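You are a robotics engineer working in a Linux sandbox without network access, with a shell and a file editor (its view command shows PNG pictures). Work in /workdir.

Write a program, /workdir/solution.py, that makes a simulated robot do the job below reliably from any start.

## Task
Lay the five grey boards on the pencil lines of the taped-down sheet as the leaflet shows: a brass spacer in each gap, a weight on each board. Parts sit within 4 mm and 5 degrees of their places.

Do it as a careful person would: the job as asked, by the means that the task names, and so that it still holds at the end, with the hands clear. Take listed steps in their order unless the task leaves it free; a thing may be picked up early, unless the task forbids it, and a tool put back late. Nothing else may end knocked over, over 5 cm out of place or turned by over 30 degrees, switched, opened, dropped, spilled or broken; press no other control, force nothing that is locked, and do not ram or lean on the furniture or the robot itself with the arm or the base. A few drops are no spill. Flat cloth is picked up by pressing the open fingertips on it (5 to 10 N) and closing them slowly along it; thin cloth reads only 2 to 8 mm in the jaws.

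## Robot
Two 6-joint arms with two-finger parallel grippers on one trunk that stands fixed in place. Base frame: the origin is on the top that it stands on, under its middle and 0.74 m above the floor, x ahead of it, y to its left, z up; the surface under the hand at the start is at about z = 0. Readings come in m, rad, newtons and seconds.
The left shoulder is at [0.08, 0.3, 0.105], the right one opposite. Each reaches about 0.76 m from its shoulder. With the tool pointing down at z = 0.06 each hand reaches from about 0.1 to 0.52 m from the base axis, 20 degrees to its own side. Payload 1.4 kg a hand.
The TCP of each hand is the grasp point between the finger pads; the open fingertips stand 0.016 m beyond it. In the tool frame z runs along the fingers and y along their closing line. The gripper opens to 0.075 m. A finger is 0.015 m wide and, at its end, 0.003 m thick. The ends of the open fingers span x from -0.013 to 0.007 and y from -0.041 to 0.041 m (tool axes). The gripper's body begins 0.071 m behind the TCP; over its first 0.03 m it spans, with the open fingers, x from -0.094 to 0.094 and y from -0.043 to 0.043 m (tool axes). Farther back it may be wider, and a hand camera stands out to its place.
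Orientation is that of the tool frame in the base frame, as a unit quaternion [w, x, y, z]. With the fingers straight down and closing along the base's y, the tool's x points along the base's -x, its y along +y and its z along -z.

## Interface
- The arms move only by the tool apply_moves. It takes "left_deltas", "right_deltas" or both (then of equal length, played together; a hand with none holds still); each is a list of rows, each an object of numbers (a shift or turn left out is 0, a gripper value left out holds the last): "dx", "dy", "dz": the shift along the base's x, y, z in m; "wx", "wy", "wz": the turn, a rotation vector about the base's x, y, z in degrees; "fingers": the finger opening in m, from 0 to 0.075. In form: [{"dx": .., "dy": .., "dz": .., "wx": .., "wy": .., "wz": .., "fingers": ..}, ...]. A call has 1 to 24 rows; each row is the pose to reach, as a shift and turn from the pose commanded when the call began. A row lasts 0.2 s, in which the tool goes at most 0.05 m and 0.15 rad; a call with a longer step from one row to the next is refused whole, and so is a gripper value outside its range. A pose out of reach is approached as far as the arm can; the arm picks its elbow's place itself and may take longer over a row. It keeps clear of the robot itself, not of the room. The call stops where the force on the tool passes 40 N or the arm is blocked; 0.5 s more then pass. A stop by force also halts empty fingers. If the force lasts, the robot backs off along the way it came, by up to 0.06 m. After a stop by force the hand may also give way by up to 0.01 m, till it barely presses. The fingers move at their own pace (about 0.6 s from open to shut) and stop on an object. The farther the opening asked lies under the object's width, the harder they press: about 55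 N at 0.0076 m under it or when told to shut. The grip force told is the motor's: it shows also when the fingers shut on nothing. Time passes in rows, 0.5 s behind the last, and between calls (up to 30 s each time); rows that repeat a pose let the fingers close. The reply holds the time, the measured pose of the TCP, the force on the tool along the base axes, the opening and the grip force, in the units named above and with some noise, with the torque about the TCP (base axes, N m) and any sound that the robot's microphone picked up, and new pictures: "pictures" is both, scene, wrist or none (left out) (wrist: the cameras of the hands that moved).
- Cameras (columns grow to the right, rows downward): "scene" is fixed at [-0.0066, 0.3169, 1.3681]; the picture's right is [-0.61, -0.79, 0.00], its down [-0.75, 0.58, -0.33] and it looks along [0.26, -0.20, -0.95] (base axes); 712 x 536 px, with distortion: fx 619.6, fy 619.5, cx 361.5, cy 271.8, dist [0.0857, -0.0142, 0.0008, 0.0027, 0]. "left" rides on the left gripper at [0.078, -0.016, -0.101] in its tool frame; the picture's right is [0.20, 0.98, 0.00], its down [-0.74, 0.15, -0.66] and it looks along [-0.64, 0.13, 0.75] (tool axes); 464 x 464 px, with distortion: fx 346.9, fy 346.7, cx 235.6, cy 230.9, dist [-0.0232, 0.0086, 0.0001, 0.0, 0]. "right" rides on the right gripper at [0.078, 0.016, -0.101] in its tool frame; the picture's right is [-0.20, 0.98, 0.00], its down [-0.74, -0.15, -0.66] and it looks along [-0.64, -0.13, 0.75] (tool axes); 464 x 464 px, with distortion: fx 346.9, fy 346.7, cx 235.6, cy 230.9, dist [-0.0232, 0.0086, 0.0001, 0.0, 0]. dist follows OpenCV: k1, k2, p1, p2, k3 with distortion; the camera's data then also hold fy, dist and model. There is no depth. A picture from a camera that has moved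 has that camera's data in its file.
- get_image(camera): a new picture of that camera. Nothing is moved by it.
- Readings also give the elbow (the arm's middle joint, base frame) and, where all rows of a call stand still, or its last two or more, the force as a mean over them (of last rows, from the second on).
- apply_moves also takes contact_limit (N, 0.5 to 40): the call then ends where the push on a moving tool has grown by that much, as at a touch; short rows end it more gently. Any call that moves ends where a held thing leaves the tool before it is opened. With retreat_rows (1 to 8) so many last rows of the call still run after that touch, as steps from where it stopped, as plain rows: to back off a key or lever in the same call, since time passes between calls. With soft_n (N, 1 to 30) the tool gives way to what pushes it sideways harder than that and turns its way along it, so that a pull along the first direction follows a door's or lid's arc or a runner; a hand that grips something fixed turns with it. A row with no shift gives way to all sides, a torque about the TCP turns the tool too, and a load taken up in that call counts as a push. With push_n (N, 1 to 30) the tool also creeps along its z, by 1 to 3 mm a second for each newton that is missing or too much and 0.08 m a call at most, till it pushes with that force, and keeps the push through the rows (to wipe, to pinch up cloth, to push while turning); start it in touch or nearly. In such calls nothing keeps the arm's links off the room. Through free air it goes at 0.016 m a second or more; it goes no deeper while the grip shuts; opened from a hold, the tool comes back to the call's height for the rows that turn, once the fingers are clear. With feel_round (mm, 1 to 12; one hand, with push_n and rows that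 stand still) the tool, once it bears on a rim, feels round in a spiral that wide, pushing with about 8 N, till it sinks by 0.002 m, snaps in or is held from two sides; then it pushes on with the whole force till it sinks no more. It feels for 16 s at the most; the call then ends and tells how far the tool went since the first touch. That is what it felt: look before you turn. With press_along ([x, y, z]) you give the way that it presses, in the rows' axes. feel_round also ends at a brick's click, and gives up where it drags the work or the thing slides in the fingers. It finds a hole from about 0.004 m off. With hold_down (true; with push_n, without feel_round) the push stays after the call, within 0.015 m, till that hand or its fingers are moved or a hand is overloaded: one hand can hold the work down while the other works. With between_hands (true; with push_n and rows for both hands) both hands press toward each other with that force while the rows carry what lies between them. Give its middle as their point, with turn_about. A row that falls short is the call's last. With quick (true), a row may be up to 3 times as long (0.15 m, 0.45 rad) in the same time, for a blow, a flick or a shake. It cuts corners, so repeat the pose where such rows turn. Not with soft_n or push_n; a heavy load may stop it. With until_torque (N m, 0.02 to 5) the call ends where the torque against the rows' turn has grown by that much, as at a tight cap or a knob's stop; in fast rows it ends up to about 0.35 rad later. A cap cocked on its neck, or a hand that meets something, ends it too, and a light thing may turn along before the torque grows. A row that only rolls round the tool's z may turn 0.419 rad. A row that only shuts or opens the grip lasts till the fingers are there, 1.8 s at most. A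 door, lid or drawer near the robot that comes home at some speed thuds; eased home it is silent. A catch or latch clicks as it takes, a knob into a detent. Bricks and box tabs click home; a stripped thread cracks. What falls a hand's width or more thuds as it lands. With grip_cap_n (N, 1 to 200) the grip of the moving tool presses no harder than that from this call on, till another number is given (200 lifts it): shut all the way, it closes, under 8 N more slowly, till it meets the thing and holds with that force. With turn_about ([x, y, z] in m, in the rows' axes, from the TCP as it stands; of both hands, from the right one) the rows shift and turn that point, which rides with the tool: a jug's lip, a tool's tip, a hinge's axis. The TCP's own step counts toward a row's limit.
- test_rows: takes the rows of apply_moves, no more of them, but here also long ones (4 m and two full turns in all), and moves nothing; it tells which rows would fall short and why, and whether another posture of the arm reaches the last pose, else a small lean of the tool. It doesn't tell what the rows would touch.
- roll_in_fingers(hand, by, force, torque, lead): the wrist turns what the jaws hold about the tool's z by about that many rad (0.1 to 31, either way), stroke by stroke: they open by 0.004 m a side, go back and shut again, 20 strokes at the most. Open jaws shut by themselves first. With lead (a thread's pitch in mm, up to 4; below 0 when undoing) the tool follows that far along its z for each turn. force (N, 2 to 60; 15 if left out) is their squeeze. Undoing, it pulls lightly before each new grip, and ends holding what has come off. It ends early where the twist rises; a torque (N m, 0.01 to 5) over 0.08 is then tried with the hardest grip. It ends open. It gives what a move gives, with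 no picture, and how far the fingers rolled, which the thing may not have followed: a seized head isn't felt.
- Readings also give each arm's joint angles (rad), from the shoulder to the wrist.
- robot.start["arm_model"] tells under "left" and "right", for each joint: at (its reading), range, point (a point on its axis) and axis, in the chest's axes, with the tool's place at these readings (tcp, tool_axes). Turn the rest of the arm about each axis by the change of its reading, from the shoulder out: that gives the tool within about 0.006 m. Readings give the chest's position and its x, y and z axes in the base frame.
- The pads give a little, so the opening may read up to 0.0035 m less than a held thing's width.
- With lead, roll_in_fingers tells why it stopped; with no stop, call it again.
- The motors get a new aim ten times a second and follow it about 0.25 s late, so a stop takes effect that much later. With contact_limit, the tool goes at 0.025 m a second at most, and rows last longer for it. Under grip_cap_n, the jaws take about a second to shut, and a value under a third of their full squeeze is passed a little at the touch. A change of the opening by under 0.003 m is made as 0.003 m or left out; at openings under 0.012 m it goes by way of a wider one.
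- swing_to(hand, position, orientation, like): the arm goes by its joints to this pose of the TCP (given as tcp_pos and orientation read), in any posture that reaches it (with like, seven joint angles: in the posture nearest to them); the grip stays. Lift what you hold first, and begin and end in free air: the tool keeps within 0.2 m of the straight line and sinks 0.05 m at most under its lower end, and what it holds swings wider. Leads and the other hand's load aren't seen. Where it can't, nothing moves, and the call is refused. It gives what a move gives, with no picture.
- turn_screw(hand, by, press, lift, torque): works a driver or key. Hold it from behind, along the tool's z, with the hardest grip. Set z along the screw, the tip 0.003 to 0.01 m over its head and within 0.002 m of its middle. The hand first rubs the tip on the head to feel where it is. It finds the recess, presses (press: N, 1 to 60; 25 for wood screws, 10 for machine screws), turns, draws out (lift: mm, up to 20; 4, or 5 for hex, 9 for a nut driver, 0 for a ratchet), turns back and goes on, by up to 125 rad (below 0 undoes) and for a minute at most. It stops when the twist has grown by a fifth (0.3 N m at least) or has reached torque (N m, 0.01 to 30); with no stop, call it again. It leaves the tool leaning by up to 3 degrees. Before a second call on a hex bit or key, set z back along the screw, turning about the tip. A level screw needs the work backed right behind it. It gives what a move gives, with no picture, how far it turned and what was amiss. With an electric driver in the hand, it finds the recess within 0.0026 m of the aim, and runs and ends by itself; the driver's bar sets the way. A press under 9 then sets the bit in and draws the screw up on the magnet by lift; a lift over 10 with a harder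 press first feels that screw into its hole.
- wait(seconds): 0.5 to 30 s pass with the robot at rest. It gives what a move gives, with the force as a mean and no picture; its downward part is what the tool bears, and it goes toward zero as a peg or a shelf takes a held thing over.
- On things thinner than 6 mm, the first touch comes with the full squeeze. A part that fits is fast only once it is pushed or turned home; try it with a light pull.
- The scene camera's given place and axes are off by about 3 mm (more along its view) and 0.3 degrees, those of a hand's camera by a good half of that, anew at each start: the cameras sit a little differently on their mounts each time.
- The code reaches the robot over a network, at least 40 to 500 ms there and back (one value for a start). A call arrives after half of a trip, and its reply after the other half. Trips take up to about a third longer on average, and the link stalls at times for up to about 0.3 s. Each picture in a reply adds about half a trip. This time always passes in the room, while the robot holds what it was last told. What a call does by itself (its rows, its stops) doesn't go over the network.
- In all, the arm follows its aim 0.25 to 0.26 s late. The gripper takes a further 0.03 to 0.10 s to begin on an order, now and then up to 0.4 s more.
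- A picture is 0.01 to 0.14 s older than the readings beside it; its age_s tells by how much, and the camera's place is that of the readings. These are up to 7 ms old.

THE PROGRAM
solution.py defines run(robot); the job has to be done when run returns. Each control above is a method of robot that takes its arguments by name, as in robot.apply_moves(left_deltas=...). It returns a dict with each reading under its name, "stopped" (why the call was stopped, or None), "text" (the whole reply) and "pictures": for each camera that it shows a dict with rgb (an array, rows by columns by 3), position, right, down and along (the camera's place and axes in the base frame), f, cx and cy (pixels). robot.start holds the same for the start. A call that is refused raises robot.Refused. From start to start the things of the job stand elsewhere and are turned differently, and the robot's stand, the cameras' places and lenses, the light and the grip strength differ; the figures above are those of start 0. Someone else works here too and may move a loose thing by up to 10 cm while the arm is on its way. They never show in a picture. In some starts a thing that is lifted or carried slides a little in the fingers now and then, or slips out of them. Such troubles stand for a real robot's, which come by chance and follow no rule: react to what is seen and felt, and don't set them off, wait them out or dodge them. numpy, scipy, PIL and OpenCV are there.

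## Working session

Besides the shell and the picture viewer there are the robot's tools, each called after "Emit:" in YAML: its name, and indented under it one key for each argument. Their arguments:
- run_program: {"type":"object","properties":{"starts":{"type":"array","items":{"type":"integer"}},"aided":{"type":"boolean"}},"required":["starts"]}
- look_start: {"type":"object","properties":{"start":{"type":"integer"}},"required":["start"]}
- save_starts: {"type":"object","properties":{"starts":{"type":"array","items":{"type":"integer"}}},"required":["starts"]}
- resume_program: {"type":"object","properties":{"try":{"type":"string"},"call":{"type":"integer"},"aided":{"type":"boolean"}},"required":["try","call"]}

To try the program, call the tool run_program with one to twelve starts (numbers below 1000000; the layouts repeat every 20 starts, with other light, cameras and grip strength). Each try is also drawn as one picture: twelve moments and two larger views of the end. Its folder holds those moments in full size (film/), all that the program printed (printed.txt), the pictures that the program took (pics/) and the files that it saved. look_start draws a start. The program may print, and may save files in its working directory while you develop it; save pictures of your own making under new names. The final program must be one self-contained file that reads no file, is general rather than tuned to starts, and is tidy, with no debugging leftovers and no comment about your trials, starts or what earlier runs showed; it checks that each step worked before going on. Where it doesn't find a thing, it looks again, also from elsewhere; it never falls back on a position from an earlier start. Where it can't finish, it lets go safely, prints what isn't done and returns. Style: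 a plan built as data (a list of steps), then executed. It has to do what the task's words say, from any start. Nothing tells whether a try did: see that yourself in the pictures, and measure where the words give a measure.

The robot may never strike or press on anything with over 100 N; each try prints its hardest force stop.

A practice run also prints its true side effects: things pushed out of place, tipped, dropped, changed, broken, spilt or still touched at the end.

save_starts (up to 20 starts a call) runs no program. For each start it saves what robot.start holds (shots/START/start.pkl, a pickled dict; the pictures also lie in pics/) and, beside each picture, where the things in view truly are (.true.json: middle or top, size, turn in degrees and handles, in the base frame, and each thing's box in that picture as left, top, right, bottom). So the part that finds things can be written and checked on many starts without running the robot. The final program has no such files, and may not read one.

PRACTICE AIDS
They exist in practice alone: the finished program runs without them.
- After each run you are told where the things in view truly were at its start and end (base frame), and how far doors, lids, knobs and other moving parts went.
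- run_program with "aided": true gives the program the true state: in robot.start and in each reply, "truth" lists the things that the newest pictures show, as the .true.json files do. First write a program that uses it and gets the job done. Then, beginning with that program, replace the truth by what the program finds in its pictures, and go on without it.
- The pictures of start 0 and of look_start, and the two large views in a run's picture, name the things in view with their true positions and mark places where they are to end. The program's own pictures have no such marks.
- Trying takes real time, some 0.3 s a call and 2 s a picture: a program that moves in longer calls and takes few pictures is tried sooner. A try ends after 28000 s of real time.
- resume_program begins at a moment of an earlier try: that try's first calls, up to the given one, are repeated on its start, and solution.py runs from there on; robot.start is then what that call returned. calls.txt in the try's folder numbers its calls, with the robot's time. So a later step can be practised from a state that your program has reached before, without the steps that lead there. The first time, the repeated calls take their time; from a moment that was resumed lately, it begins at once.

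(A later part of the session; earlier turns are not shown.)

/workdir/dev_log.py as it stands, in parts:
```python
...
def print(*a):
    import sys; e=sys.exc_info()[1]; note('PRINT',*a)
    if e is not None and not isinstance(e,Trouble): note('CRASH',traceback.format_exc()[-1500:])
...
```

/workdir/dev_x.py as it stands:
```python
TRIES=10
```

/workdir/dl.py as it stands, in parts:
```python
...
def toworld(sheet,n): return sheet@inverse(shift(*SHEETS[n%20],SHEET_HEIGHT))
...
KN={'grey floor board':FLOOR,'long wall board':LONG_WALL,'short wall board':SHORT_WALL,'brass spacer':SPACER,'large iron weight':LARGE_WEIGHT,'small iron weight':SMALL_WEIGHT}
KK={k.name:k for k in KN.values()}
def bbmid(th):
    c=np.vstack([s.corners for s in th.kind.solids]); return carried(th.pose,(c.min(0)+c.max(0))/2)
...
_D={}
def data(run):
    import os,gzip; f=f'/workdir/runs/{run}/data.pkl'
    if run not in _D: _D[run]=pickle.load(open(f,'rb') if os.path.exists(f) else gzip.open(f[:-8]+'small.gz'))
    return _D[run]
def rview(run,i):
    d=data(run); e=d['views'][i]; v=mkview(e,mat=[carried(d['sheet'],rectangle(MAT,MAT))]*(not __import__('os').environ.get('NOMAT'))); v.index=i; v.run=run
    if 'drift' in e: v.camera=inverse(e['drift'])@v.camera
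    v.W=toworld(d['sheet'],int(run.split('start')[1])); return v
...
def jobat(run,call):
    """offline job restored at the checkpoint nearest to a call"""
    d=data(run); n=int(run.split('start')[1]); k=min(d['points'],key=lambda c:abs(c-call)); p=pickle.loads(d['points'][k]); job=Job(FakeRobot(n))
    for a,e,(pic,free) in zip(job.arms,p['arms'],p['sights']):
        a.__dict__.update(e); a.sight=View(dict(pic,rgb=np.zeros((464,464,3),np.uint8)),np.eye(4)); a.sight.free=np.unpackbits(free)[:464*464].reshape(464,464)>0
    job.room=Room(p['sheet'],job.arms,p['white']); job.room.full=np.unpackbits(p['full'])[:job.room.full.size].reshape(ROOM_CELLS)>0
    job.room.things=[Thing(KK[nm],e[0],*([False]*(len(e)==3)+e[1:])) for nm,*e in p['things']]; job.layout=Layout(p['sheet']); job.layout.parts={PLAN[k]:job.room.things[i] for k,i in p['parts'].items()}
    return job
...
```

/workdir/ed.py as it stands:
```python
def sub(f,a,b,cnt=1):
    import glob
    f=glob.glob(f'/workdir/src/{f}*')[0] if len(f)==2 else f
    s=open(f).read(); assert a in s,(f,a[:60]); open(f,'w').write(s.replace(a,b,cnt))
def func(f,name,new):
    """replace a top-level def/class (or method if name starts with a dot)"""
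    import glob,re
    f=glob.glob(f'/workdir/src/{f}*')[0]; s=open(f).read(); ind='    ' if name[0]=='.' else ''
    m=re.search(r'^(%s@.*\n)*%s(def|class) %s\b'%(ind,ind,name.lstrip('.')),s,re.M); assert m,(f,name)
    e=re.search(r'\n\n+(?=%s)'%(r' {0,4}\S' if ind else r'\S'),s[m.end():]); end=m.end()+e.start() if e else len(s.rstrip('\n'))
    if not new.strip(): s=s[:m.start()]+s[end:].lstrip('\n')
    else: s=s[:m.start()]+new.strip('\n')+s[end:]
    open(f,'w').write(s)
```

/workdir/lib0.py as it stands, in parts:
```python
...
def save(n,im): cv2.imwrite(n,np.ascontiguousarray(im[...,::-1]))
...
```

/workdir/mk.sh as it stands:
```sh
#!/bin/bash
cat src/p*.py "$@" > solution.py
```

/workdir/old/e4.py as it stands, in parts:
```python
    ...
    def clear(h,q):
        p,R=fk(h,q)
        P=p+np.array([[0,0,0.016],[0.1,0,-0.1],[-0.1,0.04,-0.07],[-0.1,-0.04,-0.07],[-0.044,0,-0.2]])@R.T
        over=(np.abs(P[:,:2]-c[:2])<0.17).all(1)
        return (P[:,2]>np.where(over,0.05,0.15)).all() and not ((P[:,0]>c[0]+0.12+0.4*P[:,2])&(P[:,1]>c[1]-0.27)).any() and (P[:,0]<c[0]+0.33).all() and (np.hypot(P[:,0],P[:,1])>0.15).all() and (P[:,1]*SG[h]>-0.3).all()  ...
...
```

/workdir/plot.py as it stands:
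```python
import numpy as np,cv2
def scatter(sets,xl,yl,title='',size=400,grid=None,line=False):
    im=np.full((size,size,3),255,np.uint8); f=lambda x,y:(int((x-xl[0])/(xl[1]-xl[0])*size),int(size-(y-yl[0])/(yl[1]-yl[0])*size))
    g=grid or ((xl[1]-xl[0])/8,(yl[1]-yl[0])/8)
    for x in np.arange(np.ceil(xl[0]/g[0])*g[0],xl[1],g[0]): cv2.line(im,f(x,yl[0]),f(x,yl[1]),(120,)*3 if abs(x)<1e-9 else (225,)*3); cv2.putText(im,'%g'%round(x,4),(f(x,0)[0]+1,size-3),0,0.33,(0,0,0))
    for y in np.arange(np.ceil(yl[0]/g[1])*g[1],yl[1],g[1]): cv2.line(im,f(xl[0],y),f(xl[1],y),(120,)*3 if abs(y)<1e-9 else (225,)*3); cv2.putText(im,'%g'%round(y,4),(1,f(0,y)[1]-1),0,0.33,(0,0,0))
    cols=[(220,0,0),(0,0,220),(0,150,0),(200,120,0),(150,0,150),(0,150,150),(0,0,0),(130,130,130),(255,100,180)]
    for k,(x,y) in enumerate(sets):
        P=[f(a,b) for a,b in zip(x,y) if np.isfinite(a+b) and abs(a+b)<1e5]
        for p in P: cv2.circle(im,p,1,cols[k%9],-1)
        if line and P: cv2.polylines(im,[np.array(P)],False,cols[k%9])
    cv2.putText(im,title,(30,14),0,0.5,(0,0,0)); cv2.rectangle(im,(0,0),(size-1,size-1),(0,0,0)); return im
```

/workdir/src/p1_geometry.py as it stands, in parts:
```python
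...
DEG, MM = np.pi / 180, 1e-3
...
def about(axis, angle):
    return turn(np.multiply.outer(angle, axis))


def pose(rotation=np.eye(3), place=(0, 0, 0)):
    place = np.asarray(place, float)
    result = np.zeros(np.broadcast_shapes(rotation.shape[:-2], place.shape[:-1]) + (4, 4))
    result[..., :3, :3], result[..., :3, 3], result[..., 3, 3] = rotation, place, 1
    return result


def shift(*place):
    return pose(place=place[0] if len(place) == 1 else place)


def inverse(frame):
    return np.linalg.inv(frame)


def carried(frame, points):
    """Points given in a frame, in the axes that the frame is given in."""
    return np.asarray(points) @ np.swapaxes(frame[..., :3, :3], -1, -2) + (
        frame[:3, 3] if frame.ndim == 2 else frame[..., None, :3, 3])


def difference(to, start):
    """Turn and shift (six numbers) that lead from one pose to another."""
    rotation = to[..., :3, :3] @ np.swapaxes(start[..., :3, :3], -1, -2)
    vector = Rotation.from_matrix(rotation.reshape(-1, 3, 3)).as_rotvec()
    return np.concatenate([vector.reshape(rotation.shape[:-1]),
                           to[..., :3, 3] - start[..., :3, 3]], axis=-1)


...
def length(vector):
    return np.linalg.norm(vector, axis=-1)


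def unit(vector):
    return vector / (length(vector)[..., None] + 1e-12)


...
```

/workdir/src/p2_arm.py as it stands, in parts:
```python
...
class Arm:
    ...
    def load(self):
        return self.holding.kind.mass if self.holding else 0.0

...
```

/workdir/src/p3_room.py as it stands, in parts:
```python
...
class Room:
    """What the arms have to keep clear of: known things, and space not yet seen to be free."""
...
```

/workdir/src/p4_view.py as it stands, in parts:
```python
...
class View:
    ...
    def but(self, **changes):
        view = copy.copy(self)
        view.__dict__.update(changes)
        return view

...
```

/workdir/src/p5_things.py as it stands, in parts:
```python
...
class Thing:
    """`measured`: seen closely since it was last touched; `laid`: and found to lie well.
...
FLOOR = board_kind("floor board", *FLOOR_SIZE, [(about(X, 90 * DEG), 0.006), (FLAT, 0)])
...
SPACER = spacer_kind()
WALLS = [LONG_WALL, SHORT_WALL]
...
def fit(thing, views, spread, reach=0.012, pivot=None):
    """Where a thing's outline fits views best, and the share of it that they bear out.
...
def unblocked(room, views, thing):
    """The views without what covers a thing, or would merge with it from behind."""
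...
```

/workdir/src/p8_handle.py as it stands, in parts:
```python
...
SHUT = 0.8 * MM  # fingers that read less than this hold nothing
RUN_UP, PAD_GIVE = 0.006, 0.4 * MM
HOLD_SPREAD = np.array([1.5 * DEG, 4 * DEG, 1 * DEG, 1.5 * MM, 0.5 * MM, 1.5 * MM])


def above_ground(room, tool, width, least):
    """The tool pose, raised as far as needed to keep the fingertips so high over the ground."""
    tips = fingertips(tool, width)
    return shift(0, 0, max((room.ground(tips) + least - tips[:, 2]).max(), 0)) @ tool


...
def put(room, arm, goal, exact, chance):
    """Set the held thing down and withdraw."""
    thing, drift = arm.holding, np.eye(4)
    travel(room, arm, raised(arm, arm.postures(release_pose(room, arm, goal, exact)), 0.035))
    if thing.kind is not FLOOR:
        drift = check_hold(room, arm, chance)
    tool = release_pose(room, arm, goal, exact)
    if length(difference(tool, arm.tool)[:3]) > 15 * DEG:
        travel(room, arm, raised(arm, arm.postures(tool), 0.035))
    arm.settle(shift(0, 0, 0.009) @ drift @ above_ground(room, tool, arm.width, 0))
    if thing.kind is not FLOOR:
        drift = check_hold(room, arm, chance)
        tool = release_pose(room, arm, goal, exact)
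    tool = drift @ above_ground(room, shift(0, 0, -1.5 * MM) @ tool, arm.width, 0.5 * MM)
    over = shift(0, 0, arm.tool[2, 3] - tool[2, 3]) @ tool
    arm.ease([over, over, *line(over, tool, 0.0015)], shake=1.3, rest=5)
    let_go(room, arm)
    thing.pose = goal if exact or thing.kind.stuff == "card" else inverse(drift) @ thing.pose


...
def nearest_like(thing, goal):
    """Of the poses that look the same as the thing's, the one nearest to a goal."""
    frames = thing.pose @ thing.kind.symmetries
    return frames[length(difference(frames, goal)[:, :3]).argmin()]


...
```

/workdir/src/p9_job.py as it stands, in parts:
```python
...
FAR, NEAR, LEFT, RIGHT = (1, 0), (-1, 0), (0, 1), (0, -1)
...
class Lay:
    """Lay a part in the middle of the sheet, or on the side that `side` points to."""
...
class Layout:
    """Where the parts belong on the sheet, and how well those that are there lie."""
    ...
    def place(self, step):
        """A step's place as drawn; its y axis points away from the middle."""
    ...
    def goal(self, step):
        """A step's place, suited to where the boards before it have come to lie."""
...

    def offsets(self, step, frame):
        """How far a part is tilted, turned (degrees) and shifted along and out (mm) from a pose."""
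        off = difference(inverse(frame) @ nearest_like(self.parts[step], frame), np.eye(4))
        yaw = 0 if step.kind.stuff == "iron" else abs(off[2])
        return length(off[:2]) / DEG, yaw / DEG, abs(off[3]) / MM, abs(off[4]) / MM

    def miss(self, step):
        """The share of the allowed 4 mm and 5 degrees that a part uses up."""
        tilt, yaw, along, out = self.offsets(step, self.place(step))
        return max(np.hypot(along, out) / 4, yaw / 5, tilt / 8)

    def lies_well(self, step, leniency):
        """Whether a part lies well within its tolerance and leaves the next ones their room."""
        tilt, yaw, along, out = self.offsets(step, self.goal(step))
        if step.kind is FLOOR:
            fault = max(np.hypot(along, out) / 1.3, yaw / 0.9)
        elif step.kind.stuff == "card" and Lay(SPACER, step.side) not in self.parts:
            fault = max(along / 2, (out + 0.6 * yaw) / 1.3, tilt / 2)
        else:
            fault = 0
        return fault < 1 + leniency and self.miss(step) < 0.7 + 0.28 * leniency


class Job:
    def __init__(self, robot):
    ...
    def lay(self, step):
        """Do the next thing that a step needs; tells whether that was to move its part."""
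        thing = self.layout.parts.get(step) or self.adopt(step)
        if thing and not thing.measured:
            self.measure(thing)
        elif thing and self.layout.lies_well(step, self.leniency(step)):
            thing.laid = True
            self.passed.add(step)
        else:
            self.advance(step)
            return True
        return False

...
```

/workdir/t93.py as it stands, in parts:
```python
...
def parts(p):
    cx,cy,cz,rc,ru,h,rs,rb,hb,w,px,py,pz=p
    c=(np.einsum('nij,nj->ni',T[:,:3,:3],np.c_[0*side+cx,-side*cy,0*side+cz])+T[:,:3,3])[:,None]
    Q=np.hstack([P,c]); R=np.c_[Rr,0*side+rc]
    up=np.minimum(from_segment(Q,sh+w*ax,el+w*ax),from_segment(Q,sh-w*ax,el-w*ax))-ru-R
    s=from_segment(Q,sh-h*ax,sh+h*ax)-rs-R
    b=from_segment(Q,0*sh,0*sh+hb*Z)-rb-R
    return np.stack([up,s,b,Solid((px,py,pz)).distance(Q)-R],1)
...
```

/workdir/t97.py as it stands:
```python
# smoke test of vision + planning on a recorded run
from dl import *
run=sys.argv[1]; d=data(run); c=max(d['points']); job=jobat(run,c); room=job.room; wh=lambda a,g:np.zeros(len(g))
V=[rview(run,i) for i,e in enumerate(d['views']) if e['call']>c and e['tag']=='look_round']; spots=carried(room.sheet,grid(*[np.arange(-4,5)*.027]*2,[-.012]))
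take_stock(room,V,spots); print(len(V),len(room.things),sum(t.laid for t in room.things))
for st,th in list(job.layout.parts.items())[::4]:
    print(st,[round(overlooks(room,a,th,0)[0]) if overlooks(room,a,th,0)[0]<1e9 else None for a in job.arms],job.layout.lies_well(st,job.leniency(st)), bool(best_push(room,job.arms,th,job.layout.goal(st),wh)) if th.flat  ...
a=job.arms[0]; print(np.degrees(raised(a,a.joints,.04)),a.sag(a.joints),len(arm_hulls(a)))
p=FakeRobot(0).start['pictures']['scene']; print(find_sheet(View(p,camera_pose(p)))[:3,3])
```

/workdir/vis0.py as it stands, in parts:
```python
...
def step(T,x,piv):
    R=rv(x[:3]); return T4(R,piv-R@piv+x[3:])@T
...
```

```bash
cd /workdir && cat > t143.py <<'E'
# all close measurements of spacers at their places: free fit against constrained hypotheses
from dl import *
import dl
rows=[]
runs=[r.split('/')[1] for r in sorted(glob.glob('runs/*/data.pkl')) if r[5:8]>='016']
for run in runs[int(sys.argv[1])::2]:
    dl._D.clear(); d=data(run); n=int(run.split('start')[1]); W=toworld(d['sheet'],n); L=Layout(d['sheet'])
    for tag,kn,idx,p0,p1,b in d.get('fits') or []:
        if tag!='locate' or kn!='spacer' or b<.5: continue
        th=Thing(SPACER,p1); P=min((L.place(Lay(SPACER,s)) for s in(FAR,LEFT,RIGHT,NEAR)),key=lambda P:length(P[:3,3]-p1[:3,3]))
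        T=[t for i in idx for t in d['views'][i]['truth'] or [] if KN.get(t['name']) is SPACER]
        if length(P[:3,3]-p1[:3,3])>.007 or not T: continue
        t=min(T,key=lambda t:length(carried(W,t['centre'])-bbmid(th))); fr=nearest_like(th,P); o=difference(inverse(P)@fr,np.eye(4)); z0=bbmid(Thing(SPACER,P))[2]; B=[np.nan]*4
        if d['views'][idx[0]]['picture']['rgb'] is not None:
            V=[rview(run,i).but(doubt=x*MM) for i,x in zip(idx,(.25,.1))]; room=Room.__new__(Room); room.things=[Thing(KK[nm],p,False,l) for nm,p,l,h in V[0].e['things']]
            me=min(room.things,key=lambda x:length(x.pose[:3,3]-p0[:3,3])); V=unblocked(room,V,me); B=[]
            for tilt,z in((0,0),(0,2),(9.5,1.6),(-9.5,1.6)):
                g=Thing(SPACER,P@pose(about(Z,o[2])@about(X,tilt*DEG),z*MM*Z)); g.pose[:2,3]+=(th.middle-g.middle)[:2]
                B.append(fit(g,V,[.005,.005,.05,.003,.003,.0002],.002)[1]*100)
        rows.append([int(run[:3]),n,idx[0],t['tilt'],t['centre'][2]*1e3-24,o[0]/DEG,o[1]/DEG,(bbmid(th)[2]-z0)*1e3,b*100,*B])
np.save(f'v/sp{sys.argv[1]}.npy',rows)
E
export OMP_NUM_THREADS=1; (python t143.py 0 & python t143.py 1; wait); cat > t144.py <<'E'
import numpy as np
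np.set_printoptions(precision=1,suppress=True,linewidth=170)
R=np.vstack([np.load('v/sp0.npy'),np.load('v/sp1.npy')]); R=R[R[:,0]>=18]; bad=(R[:,3]>=3)|(R[:,4]>=1); print(len(R),'run n view truetilt truez | tiltx tilty z borne | seated high +9 -9')
print(R[bad]); G=R[~bad]; print(G[(np.hypot(G[:,5],G[:,6])>4.5)|(G[:,7]>1)|(G[:,9]<G[:,11:].max(1)+3)]); print(G[:,5:8].mean(0),G[:,5:8].std(0),np.nanpercentile(G[:,9]-G[:,11:].max(1),[1,5,50]))
E
python t144.py
```

```text
Traceback (most recent call last):
  File "/workdir/t143.py", line 7, in <module>
    dl._D.clear(); d=data(run); n=int(run.split('start')[1]); W=toworld(d['sheet'],n); L=Layout(d['sheet'])
                                                                ~~~~~~~^^^^^^^^^^^^^^
  File "/workdir/dl.py", line 14, in toworld
    def toworld(sheet,n): return sheet@inverse(shift(*SHEETS[n%20],SHEET_HEIGHT))
                                 ~~~~~^~~~~~~~~~~~~~~~~~~~~~~~~~~~~~~~~~~~~~~~~~~
ValueError: matmul: Input operand 0 does not have enough dimensions (has 0, gufunc core with signature (n?,k),(k,m?)->(n?,m?) requires 1)
Traceback (most recent call last):
  File "/workdir/t144.py", line 3, in <module>
    R=np.vstack([np.load('v/sp0.npy'),np.load('v/sp1.npy')]); R=R[R[:,0]>=18]; bad=(R[:,3]>=3)|(R[:,4]>=1); print(len(R),'run n view truetilt truez | tiltx tilty z borne | seated high +9 -9')
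                 ~~~~~~~^^^^^^^^^^^^^
FileNotFoundError: [Errno 2] No such file or directory: 'v/sp0.npy'
```

```bash
cd /workdir && sed -i "s/>='016'/>='018'/; s/d=data(run); n=int/d=data(run)\n    if d['sheet'] is None: continue\n    n=int/" t143.py; export OMP_NUM_THREADS=1; (python t143.py 0 & python t143.py 1; wait); python t144.py
```

```text
260 run n view truetilt truez | tiltx tilty z borne | seated high +9 -9
[[ 29.  167.  116.   10.    2.   -1.8  -0.7   2.   89.6  83.2  89.2  78.8  89.6]
 [ 29.  167.  125.   10.    2.   -9.7   0.6   2.4  92.   77.7  81.5  73.8  91.9]
 [ 29.  167.  127.   10.    2.   -9.5   0.2   2.6  87.1  61.9  64.9  48.   85.8]
 [ 36.  207.   95.   11.    1.   10.5   0.4   1.8  89.7  76.1  79.   89.2  70.9]
 [ 36.  207.   97.   11.    1.   10.8   0.7   1.3  81.2  49.9  51.5  78.9  34.5]
 [ 37.  229.  151.    0.    2.   -0.4   0.5   2.   89.9  80.4  80.5  77.9  71.4]
 [ 37.  229.  153.    0.    2.   -0.2  -0.7   1.3  87.4  85.1  89.3  68.6  84.6]
 [ 37.  241.  116.   10.    2.   -9.4   0.1   2.3  88.8  67.8  72.6  63.5  87.5]
 [ 37.  241.  118.   10.    2.   -7.5   0.2   2.1  84.   48.2  63.8  49.1  86. ]
 [ 29.  166.  148.    2.    1.    0.1   2.5   1.   86.9  75.5  78.2  68.5  62.5]
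 [ 36.  233.  114.    0.    2.    1.1   0.9   1.4  85.6  70.4  79.   65.7  77.6]
 [ 36.  233.  116.    0.    2.   -2.2   0.5   2.1  91.2  87.2  91.4  83.2  87.8]]
[[ 26.  149.   27.    1.    0.    6.   -0.5  -0.4  91.   80.   75.8  77.2  76.9]
 [ 26.  149.   33.    1.    0.   -5.7   0.3  -0.8  85.7  86.5  83.5  64.9  81.2]
 [ 29.  162.  132.    1.    0.   -5.8   0.6  -0.6  94.1  93.3  88.2  90.6  89.2]
 [ 29.  162.  136.    1.    0.   -0.7   1.1   0.5  88.2  87.9  85.8  86.1  77.4]
 [ 29.  162.  175.    1.    0.    0.7   0.9   0.9  88.8  86.2  87.6  86.2  72.7]
 [ 29.  162.  179.    1.    0.    4.9  -0.6   0.4  87.1  86.6  84.3  82.7  81.4]
 [ 29.  162.  188.    1.    0.   -1.1   0.8   0.5  91.7  91.5  89.3  88.8  86.2]
 [ 29.  162.  224.    0.    0.    4.5  -0.5   0.4  92.   90.8  88.1  83.7  86.7]
 [ 29.  167.   98.    1.    0.    1.5  -0.9   0.8  90.2  88.1  88.   85.2  66.3]
 [ 29.  173.  123.    1.    0.    5.8  -0.8   0.3  81.   81.6  77.2  77.6  75.8]
 [ 29.  178.  107.    1.    0.    0.    0.5   0.6  89.8  90.3  88.6  87.6  76.5]
 [ 29.  178.  127.    1.    0.   -1.1  -0.8   1.4  86.1  85.1  84.9  77.5  75.6]
 [ 29.  178.  177.    1.    0.    2.1  -0.8   2.4  84.3  50.6  72.8  67.8  63.7]
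 [ 36.  207.  125.    1.    0.    5.5  -0.6   0.1  88.1  88.8  84.7  85.   85.8]
 [ 36.  207.  132.    1.    0.   -5.4  -0.1   1.2  89.5  88.8  88.2  85.4  84.9]
 [ 36.  207.  165.    0.    0.   -5.2   0.2   1.3  90.7  89.5  88.9  85.2  86.6]
 [ 36.  236.  126.    1.    0.    4.7   0.4  -0.4  86.4  87.4  77.2  78.8  71.7]
 [ 36.  236.  134.    1.    0.    5.2   0.4  -0.5  87.5  87.5  82.2  80.7  71.9]
 [ 36.  236.  166.    0.    0.    5.1   0.3  -0.5  87.5  86.1  80.5  78.3  75.8]
 [ 37.  200.  124.    1.    0.    6.7  -0.2   0.1  83.7  83.   80.1  80.1  61.5]
 [ 37.  200.  130.    1.    0.    6.4  -0.3  -0.   86.5  79.8  77.8  75.8  59.3]
 [ 37.  200.  136.    1.    0.    5.6  -0.3  -0.1  88.7  82.6  80.1  78.2  61.3]
 [ 37.  200.  142.    1.    0.    5.4   0.2   0.2  82.7  83.3  80.9  79.7  63.1]
 [ 37.  200.  148.    1.    0.    6.1  -0.3  -0.   87.4  81.2  80.2  77.2  60.8]
 [ 37.  200.  154.    1.    0.    5.4   0.1   0.2  84.1  83.8  82.3  79.9  62.5]
 [ 37.  200.  196.    1.    0.    6.4  -0.3  -0.2  87.   80.4  78.1  76.   59.5]
 [ 37.  210.  115.    1.    0.    4.6  -0.1  -0.2  86.9  87.2  82.7  81.5  71.3]
 [ 37.  210.  138.    1.    0.   -5.9   0.1  -0.5  81.   79.5  77.8  59.5  78.1]
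 [ 37.  210.  179.    0.    0.    1.7   0.7   0.6  91.5  90.6  87.7  88.   78. ]
 [ 37.  229.  139.    1.    0.    5.1  -1.1  -0.   90.5  89.6  86.3  84.3  82.2]
 [ 37.  229.  157.    1.    0.   -5.1  -0.6  -0.4  87.4  89.   86.6  67.2  83.8]
 [ 37.  241.  110.    1.    0.    6.7  -0.4  -0.2  86.5  87.8  84.6  84.3  66.3]
 [ 37.  241.  122.    1.    0.    1.   -0.5  -0.1  83.7  83.1  81.6  81.7  64.6]
 [ 37.  241.  128.    1.    0.    5.2  -0.8  -0.1  90.   88.6  84.5  83.8  71.5]
 [ 25.  150.   32.    1.    0.    5.    0.2   0.4  83.4  71.2  67.7  65.6  64.7]
 [ 25.  150.   48.    1.    0.    0.2   0.1   0.2  90.8  90.8  88.5  87.8  76.8]
 [ 25.  150.   61.    1.    0.    4.8   1.   -0.2  86.7  74.7  70.3  67.1  64.9]
 [ 25.  150.   97.    0.    0.    2.2  -0.3   0.7  90.4  89.6  87.   88.2  78.7]
 [ 29.  164.  110.    1.    0.    5.2   0.5  -0.   85.1  78.3  73.8  74.9  55.2]
 [ 29.  164.  128.    1.    0.   -4.7  -0.7  -0.1  86.1  87.9  84.4  67.7  81.4]
 [ 29.  174.  117.    1.    0.   -0.2   0.1   1.1  86.7  88.5  85.1  74.4  74.3]
 [ 36.  233.  102.    1.    0.   -3.8  -0.7   0.4  85.9  85.2  82.5  82.3  73. ]
 [ 37.  202.  104.    1.    0.    0.4   0.6   1.3  86.3  85.5  85.2  71.6  76.3]
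 [ 37.  202.  120.    1.    0.    0.5  -0.    1.3  85.4  85.   84.4  73.   73.7]
 [ 37.  220.  181.    0.    0.    4.6  -0.4  -0.5  91.3  90.3  85.2  85.   84.8]
 [ 37.  235.   99.    1.    0.    7.3  -0.4  -0.1  87.5  88.9  85.8  85.5  68.9]
 [ 37.  235.  141.    1.    0.    5.2   0.2  -0.   91.9  92.   85.3  85.4  87.2]
 [ 37.  258.  127.    1.    0.    0.9   0.8   0.4  90.7  88.1  86.7  86.8  69.9]]
[ 1.1 -0.   0.1] [2.3 0.6 0.5] [1.3 2.8 8.4]
```

```bash
cd /workdir && cat > t145.py <<'E'
# placement error along the tool's horizontal direction, by kind
from dl import *
import gzip
rows={}
for r in sorted(glob.glob('runs/*')):
    run=r[5:]
    if not any(run.startswith(p) for p in sys.argv[1:]): continue
    try: d=pickle.load(gzip.open(r+'/small.gz'))
    except Exception: continue
    n=int(run.split('start')[1]); W=toworld(d['sheet'],n); prev=None
    for tag,kn,idx,p0,p1,b in d['fits'] or []:
        if tag=='locate' and prev and prev[:2]==('put',kn) and b>.5 and idx[0]==prev[2][0]+1:
            th=Thing(KK[kn],p1); T=[t for i in idx for t in d['views'][i]['truth'] or [] if KN.get(t['name']) is th.kind]
            if T:
                t=min(T,key=lambda t:length(carried(W,t['centre'])-bbmid(th))); e=d['views'][prev[2][0]]; err=(carried(W,t['centre'])-bbmid(Thing(th.kind,p0)))*1e3; h=e['tool'][:3,2]*[1,1,0]
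                E=[x for x in d['ease'] if x[1]=='put' and x[-1]>e['call']][0]; dm=(E[6][:3,3]-E[5][:3,3])*1e3
                if length(err)<5: rows.setdefault(kn+(' w' if kn=='spacer' and e['width']>.016 else ''),[]).append([length(h),err@unit(h),err@np.cross(Z,unit(h)),dm@unit(h),dm@np.cross(Z,unit(h)),dm[2]])
        prev=(tag,kn,idx)
for k,R in rows.items():
    R=np.array(R); s=R[:,0]@R[:,1]/(R[:,0]@R[:,0]); print(k,len(R),'lean, ahead, aside, tool ahead, aside, up: mean',R.mean(0),'sd',R.std(0),'slope %.2f'%s,'corr',np.corrcoef(R.T)[[1,2],[3,4]])
E
OMP_NUM_THREADS=1 python t145.py 029 034 035 036 037
```

```text
large weight 36 lean, ahead, aside, tool ahead, aside, up: mean [0.42 0.05 0.06 0.26 0.29 1.61] sd [0.16 1.04 0.76 0.88 0.99 0.52] slope 0.07 corr [0.82 0.14]
long wall 65 lean, ahead, aside, tool ahead, aside, up: mean [ 0.28 -0.02 -0.21  0.03 -0.22  0.52] sd [0.13 0.89 0.71 0.71 0.68 0.78] slope 0.04 corr [0.6  0.36]
short wall 60 lean, ahead, aside, tool ahead, aside, up: mean [0.2  0.2  0.03 0.22 0.08 0.51] sd [0.15 1.   0.79 0.69 0.7  0.96] slope 1.16 corr [0.63 0.56]
spacer w 48 lean, ahead, aside, tool ahead, aside, up: mean [ 0.47  0.69  0.02  0.54 -0.09  2.48] sd [0.19 0.94 0.88 0.76 0.82 0.99] slope 1.39 corr [0.36 0.42]
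spacer 71 lean, ahead, aside, tool ahead, aside, up: mean [0.44 1.15 0.22 0.46 0.12 2.3 ] sd [0.21 1.19 0.87 0.82 0.81 0.87] slope 2.52 corr [0.46 0.23]
small weight 90 lean, ahead, aside, tool ahead, aside, up: mean [0.48 0.18 0.07 0.59 0.23 1.59] sd [0.18 1.36 0.92 0.79 0.81 0.82] slope 0.44 corr [0.43 0.42]
```

```bash
cd /workdir && python - <<'E'
from ed import *
sub('p8','''    tool = drift @ above_ground(room, shift(0, 0, -1.5 * MM) @ tool, arm.width, 0.5 * MM)
''','''    creep = SPACER_CREEP * (thing.kind is SPACER) * tool[:3, 2] * [1, 1, 0]
    tool = drift @ above_ground(room, shift(-1.5 * MM * Z - creep) @ tool, arm.width, 0.5 * MM)
''')
sub('p8','''RUN_UP, PAD_GIVE = 0.006, 0.4 * MM
''','''RUN_UP, PAD_GIVE = 0.006, 0.4 * MM
SPACER_CREEP = 2 * MM  # slanting fingers shove a spacer ahead by this, times the slant's sine
''')
func('p9','.offsets','''    def offsets(self, step, frame):
        """A part's tilt and turn (degrees) and its shift along, out and up (mm) from a pose."""
        thing = self.parts[step]
        off = difference(inverse(frame) @ nearest_like(thing, frame), np.eye(4))
        yaw = 0 if step.kind.stuff == "iron" else abs(off[2])
        along, out, up = (thing.middle - Thing(step.kind, frame).middle) @ frame[:3, :3] / MM
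        return length(off[:2]) / DEG, yaw / DEG, abs(along), abs(out), up
''')
func('p9','.miss','''    def miss(self, step):
        """The share of the allowed 4 mm and 5 degrees that a part uses up."""
        _, yaw, along, out, _ = self.offsets(step, self.place(step))
        return max(np.hypot(along, out) / 4, yaw / 5)
''')
func('p9','.lies_well','''    def lies_well(self, step, leniency):
        """Whether a part lies flat, well within its tolerance, and leaves the next ones room."""
        tilt, yaw, along, out, up = self.offsets(step, self.goal(step))
        if step.kind is FLOOR:
            fault = max(np.hypot(along, out) / 1.3, yaw / 0.9, tilt / 3)
        elif step.kind in WALLS and Lay(SPACER, step.side) not in self.parts:
            fault = max(along / 2, (out + 0.6 * yaw) / 1.3, tilt / 2)
        elif step.kind is SPACER:  # its rib has to be down in the gap
            fault = max((up + tilt / 10) / 1.3, tilt / 7.5)
        else:
            fault = tilt / 4
        return fault < 1 + leniency and self.miss(step) < 0.7 + 0.28 * leniency
''')
E
sed -n 1,117p src/p1_geometry.py; sed -n 1,82p src/p3_room.py
```

```text
"""Lay out the five boards of a box on the pencil lines, with spacers and weights.

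The arms are first calibrated on the pencil lines, the table is surveyed with the hand
cameras, and then the leaflet's steps (see PLAN) are done and checked one by one.
All lengths are in metres and all poses are 4 x 4 matrices in the table's frame.
"""
import copy
import itertools
from collections import Counter
from contextlib import suppress
from dataclasses import dataclass
from functools import cached_property

import cv2
import numpy as np
from scipy import ndimage
from scipy.spatial import KDTree
from scipy.spatial.transform import Rotation

X, Y, Z = np.eye(3)
DEG, MM = np.pi / 180, 1e-3
DOWN = np.diag([-1.0, 1.0, -1.0])


class Trouble(Exception):
    """Something did not work as it was meant to."""


class NoWay(Trouble):
    """A move was not begun, as it would touch something."""


class Missing(Trouble):
    """A thing was sought all over the table in vain."""


MISHAPS = (Trouble, ValueError, IndexError, cv2.error)  # odd pictures can upset the reckoning


# ---------------------------------------------------------------- poses

def turn(vector):
    """Rotation matrices of rotation vectors."""
    vector = np.array(vector, float)
    return Rotation.from_rotvec(vector.reshape(-1, 3)).as_matrix().reshape(vector.shape + (3,))


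def about(axis, angle):
    return turn(np.multiply.outer(angle, axis))


def pose(rotation=np.eye(3), place=(0, 0, 0)):
    place = np.asarray(place, float)
    result = np.zeros(np.broadcast_shapes(rotation.shape[:-2], place.shape[:-1]) + (4, 4))
    result[..., :3, :3], result[..., :3, 3], result[..., 3, 3] = rotation, place, 1
    return result


def shift(*place):
    return pose(place=place[0] if len(place) == 1 else place)


def inverse(frame):
    return np.linalg.inv(frame)


def carried(frame, points):
    """Points given in a frame, in the axes that the frame is given in."""
    return np.asarray(points) @ np.swapaxes(frame[..., :3, :3], -1, -2) + (
        frame[:3, 3] if frame.ndim == 2 else frame[..., None, :3, 3])


def difference(to, start):
    """Turn and shift (six numbers) that lead from one pose to another."""
    rotation = to[..., :3, :3] @ np.swapaxes(start[..., :3, :3], -1, -2)
    vector = Rotation.from_matrix(rotation.reshape(-1, 3, 3)).as_rotvec()
    return np.concatenate([vector.reshape(rotation.shape[:-1]),
                           to[..., :3, 3] - start[..., :3, 3]], axis=-1)


def nudged(frame, step):
    """The pose after a turn about its own origin and a shift."""
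    return pose(turn(step[..., :3]) @ frame[..., :3, :3], frame[..., :3, 3] + step[..., 3:])


def line(start, end, step):
    """Poses that lead straight from one to another, at most a step apart."""
    way = difference(end, start)
    count = int(max(length(way[3:]) / step, length(way[:3]) / (5 * step))) + 1
    return nudged(start, np.outer(np.arange(1, count + 1) / count, way))


def turned(frame, pivot, rotation):
    """The pose after a turn about a point."""
    return shift(pivot) @ pose(rotation) @ shift(-pivot) @ frame


def length(vector):
    return np.linalg.norm(vector, axis=-1)


def unit(vector):
    return vector / (length(vector)[..., None] + 1e-12)


def from_segment(points, start, end):
    """How far points lie from a straight stretch."""
    way = end - start
    share = np.clip(((points - start) * way).sum(-1) / length(way) ** 2, 0, 1)
    return length(points - start - share[..., None] * way)


def grid(*axes):
    """All combinations of the given values, one in a row."""
    return np.stack(np.meshgrid(*axes, indexing="ij"), axis=-1).reshape(-1, len(axes))


# ---------------------------------------------------------------- shapes

@dataclass
class Solid:
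    """An upright box or cylinder in a thing's frame; `size` is x, y (or diameter) and height."""
    size: tuple
    bottom: float = 0.0
    round: bool = False
    stuff: str = ""
    bevel: float = 0.0

    @cached_property
    def corners(self):
        x, y, height = self.size
        ring = (about(Z, np.arange(24) * 15 * DEG) @ X * x / 2 if self.round
                else grid([-x / 2, x / 2], [-y / 2, y / 2], [0]))
        return np.vstack([ring + self.bottom * Z, ring + (self.bottom + height) * Z])

    @cached_property
    def kernel(self):
        """The corners of what is left when the surface is taken off as deep as the bevel."""
        size = np.array(self.size) - 2 * self.bevel
        return Solid(size, self.bottom + self.bevel, self.round).corners

    def distance(self, points):
        beyond = np.abs(points - (self.bottom + self.size[2] / 2) * Z) - np.array(self.size) / 2
        if self.round:
            beyond[..., :2] = (length(points[..., :2]) - self.size[0] / 2)[..., None] - [0, 1]
        return length(np.maximum(beyond, 0)) + np.minimum(beyond.max(-1), 0)


# Cross-sections of a finger: tool z, inner and outer face (from the pad), back and front edge.
FINGER = np.array([[16, 0, 3.2, -7.5, 6.5], [-13, 0.5, 8.5, -25, 6.5],
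                   [-50, 3, 27, -68, 6], [-66, 4, 28, -88, 6]]) * MM
# Balls round the rest of the left hand, which the right one mirrors: tool x, y, z and radius.
HAND_BALLS = np.vstack([
    grid([-0.079, -0.056, -0.032, -0.009], np.linspace(-0.035, 0.035, 4), [-0.083], [0.016]),
    grid([-0.044], [0], [-0.115, -0.145, -0.175], [0.036]),
    [[0.02, 0, -0.112, 0.02], [0.05, -0.008, -0.112, 0.02], [0.083, -0.018, -0.108, 0.024]]])


def fingertips(tool, width):
    """The corners of the two fingertips."""
    outer = width / 2 + FINGER[0, 2]
    return carried(tool, grid(FINGER[0, 3:], [-outer, outer], FINGER[0, :1]))


def finger_hulls(width):
    """Corners of convex pieces that make up the two fingers."""
    for sign in (-1, 1):
        sections = [grid([back, front], sign * (width / 2 + np.array([inner, outer])), [z])
                    for z, inner, outer, back, front in FINGER]
        yield from (np.vstack(pair) for pair in zip(sections, sections[1:]))


def hand_balls(side, width, stations=(16, 7, -3, -13, -25, -37, -50, -66)):
    """Balls (x, y, z, radius) on the hand; the farther from the tips, the more margin."""
    balls = [HAND_BALLS * [1, side, 1, 1]]
    for z in np.array(stations) * MM:
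        inner, outer, back, front = (np.interp(-z, -FINGER[:, 0], c) for c in FINGER.T[1:])
        across = np.linspace(back, front, int((front - back) / 0.016) + 2)
        faces = width / 2 + np.array([inner, outer])
        balls.append(grid(across, np.r_[-faces, faces], [z], [0.04 * (FINGER[0, 0] - z)]))
    return np.vstack(balls)


def own_gap(arm, joints, balls):
    """How far balls on a hand keep from the shoulder and the upper arm that carry it."""
    tools, places, _ = forward(arm.side, joints)
    points, shoulder, elbow = carried(tools, balls[:, :3]), places[:, None, 1], places[:, None, 2]
    away = np.minimum(from_segment(points, shoulder, elbow) - 0.032,
                      length(points - shoulder) - 0.045)
    return (away - balls[:, 3]).min(1)


def balls_on(hulls):
    """Points (x, y, z, 0) on the corners of hulls and midway between them."""
    corners = [hull[::len(hull) // 16 + 1] for hull in hulls]
    points = np.vstack([(hull[:, None] + hull)[np.triu_indices(len(hull))] / 2 for hull in corners])
    cells = np.unique(np.rint(points / 0.012), axis=0, return_index=True)[1]
    return np.c_[points[cells], np.zeros(len(cells))]
```

```bash
cd /workdir && export OMP_NUM_THREADS=1; ./mk.sh dev_log.py dev_x.py; python t97.py 037_start241 | cut -c1-200; python - <<'E'
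from dl import *
for run in ('037_start241','037_start200','037_start220'):
    d=data(run); job=jobat(run,max(d['points'])); L=job.layout
    print([ (str(s)[4:], np.round(L.offsets(s,L.goal(s)),1)) for s in L.parts if not L.lies_well(s,.3)])
E
awk 'length>100{print FILENAME": "FNR}' src/*.py
```

```text
5 14 11
lay floor board (middle) [10, 11] True True
lay short wall (far) [6, 8] True True
lay spacer (right) [2, 1] True 
lay small weight (right) [2, 1] True 
[-73.88 -24.33  91.04  81.8   90.82   0.47] [-0.  0. -0.  0.  0. -0.] 11
[0.37 0.06 0.01]
[]
[('floor board (middle)', array([0.7, 0.3, 1.7, 0.1, 0.1])), ('short wall (far)', array([ 0.3,  0.1,  1.1,  1.4, -0.1]))]
[]
```

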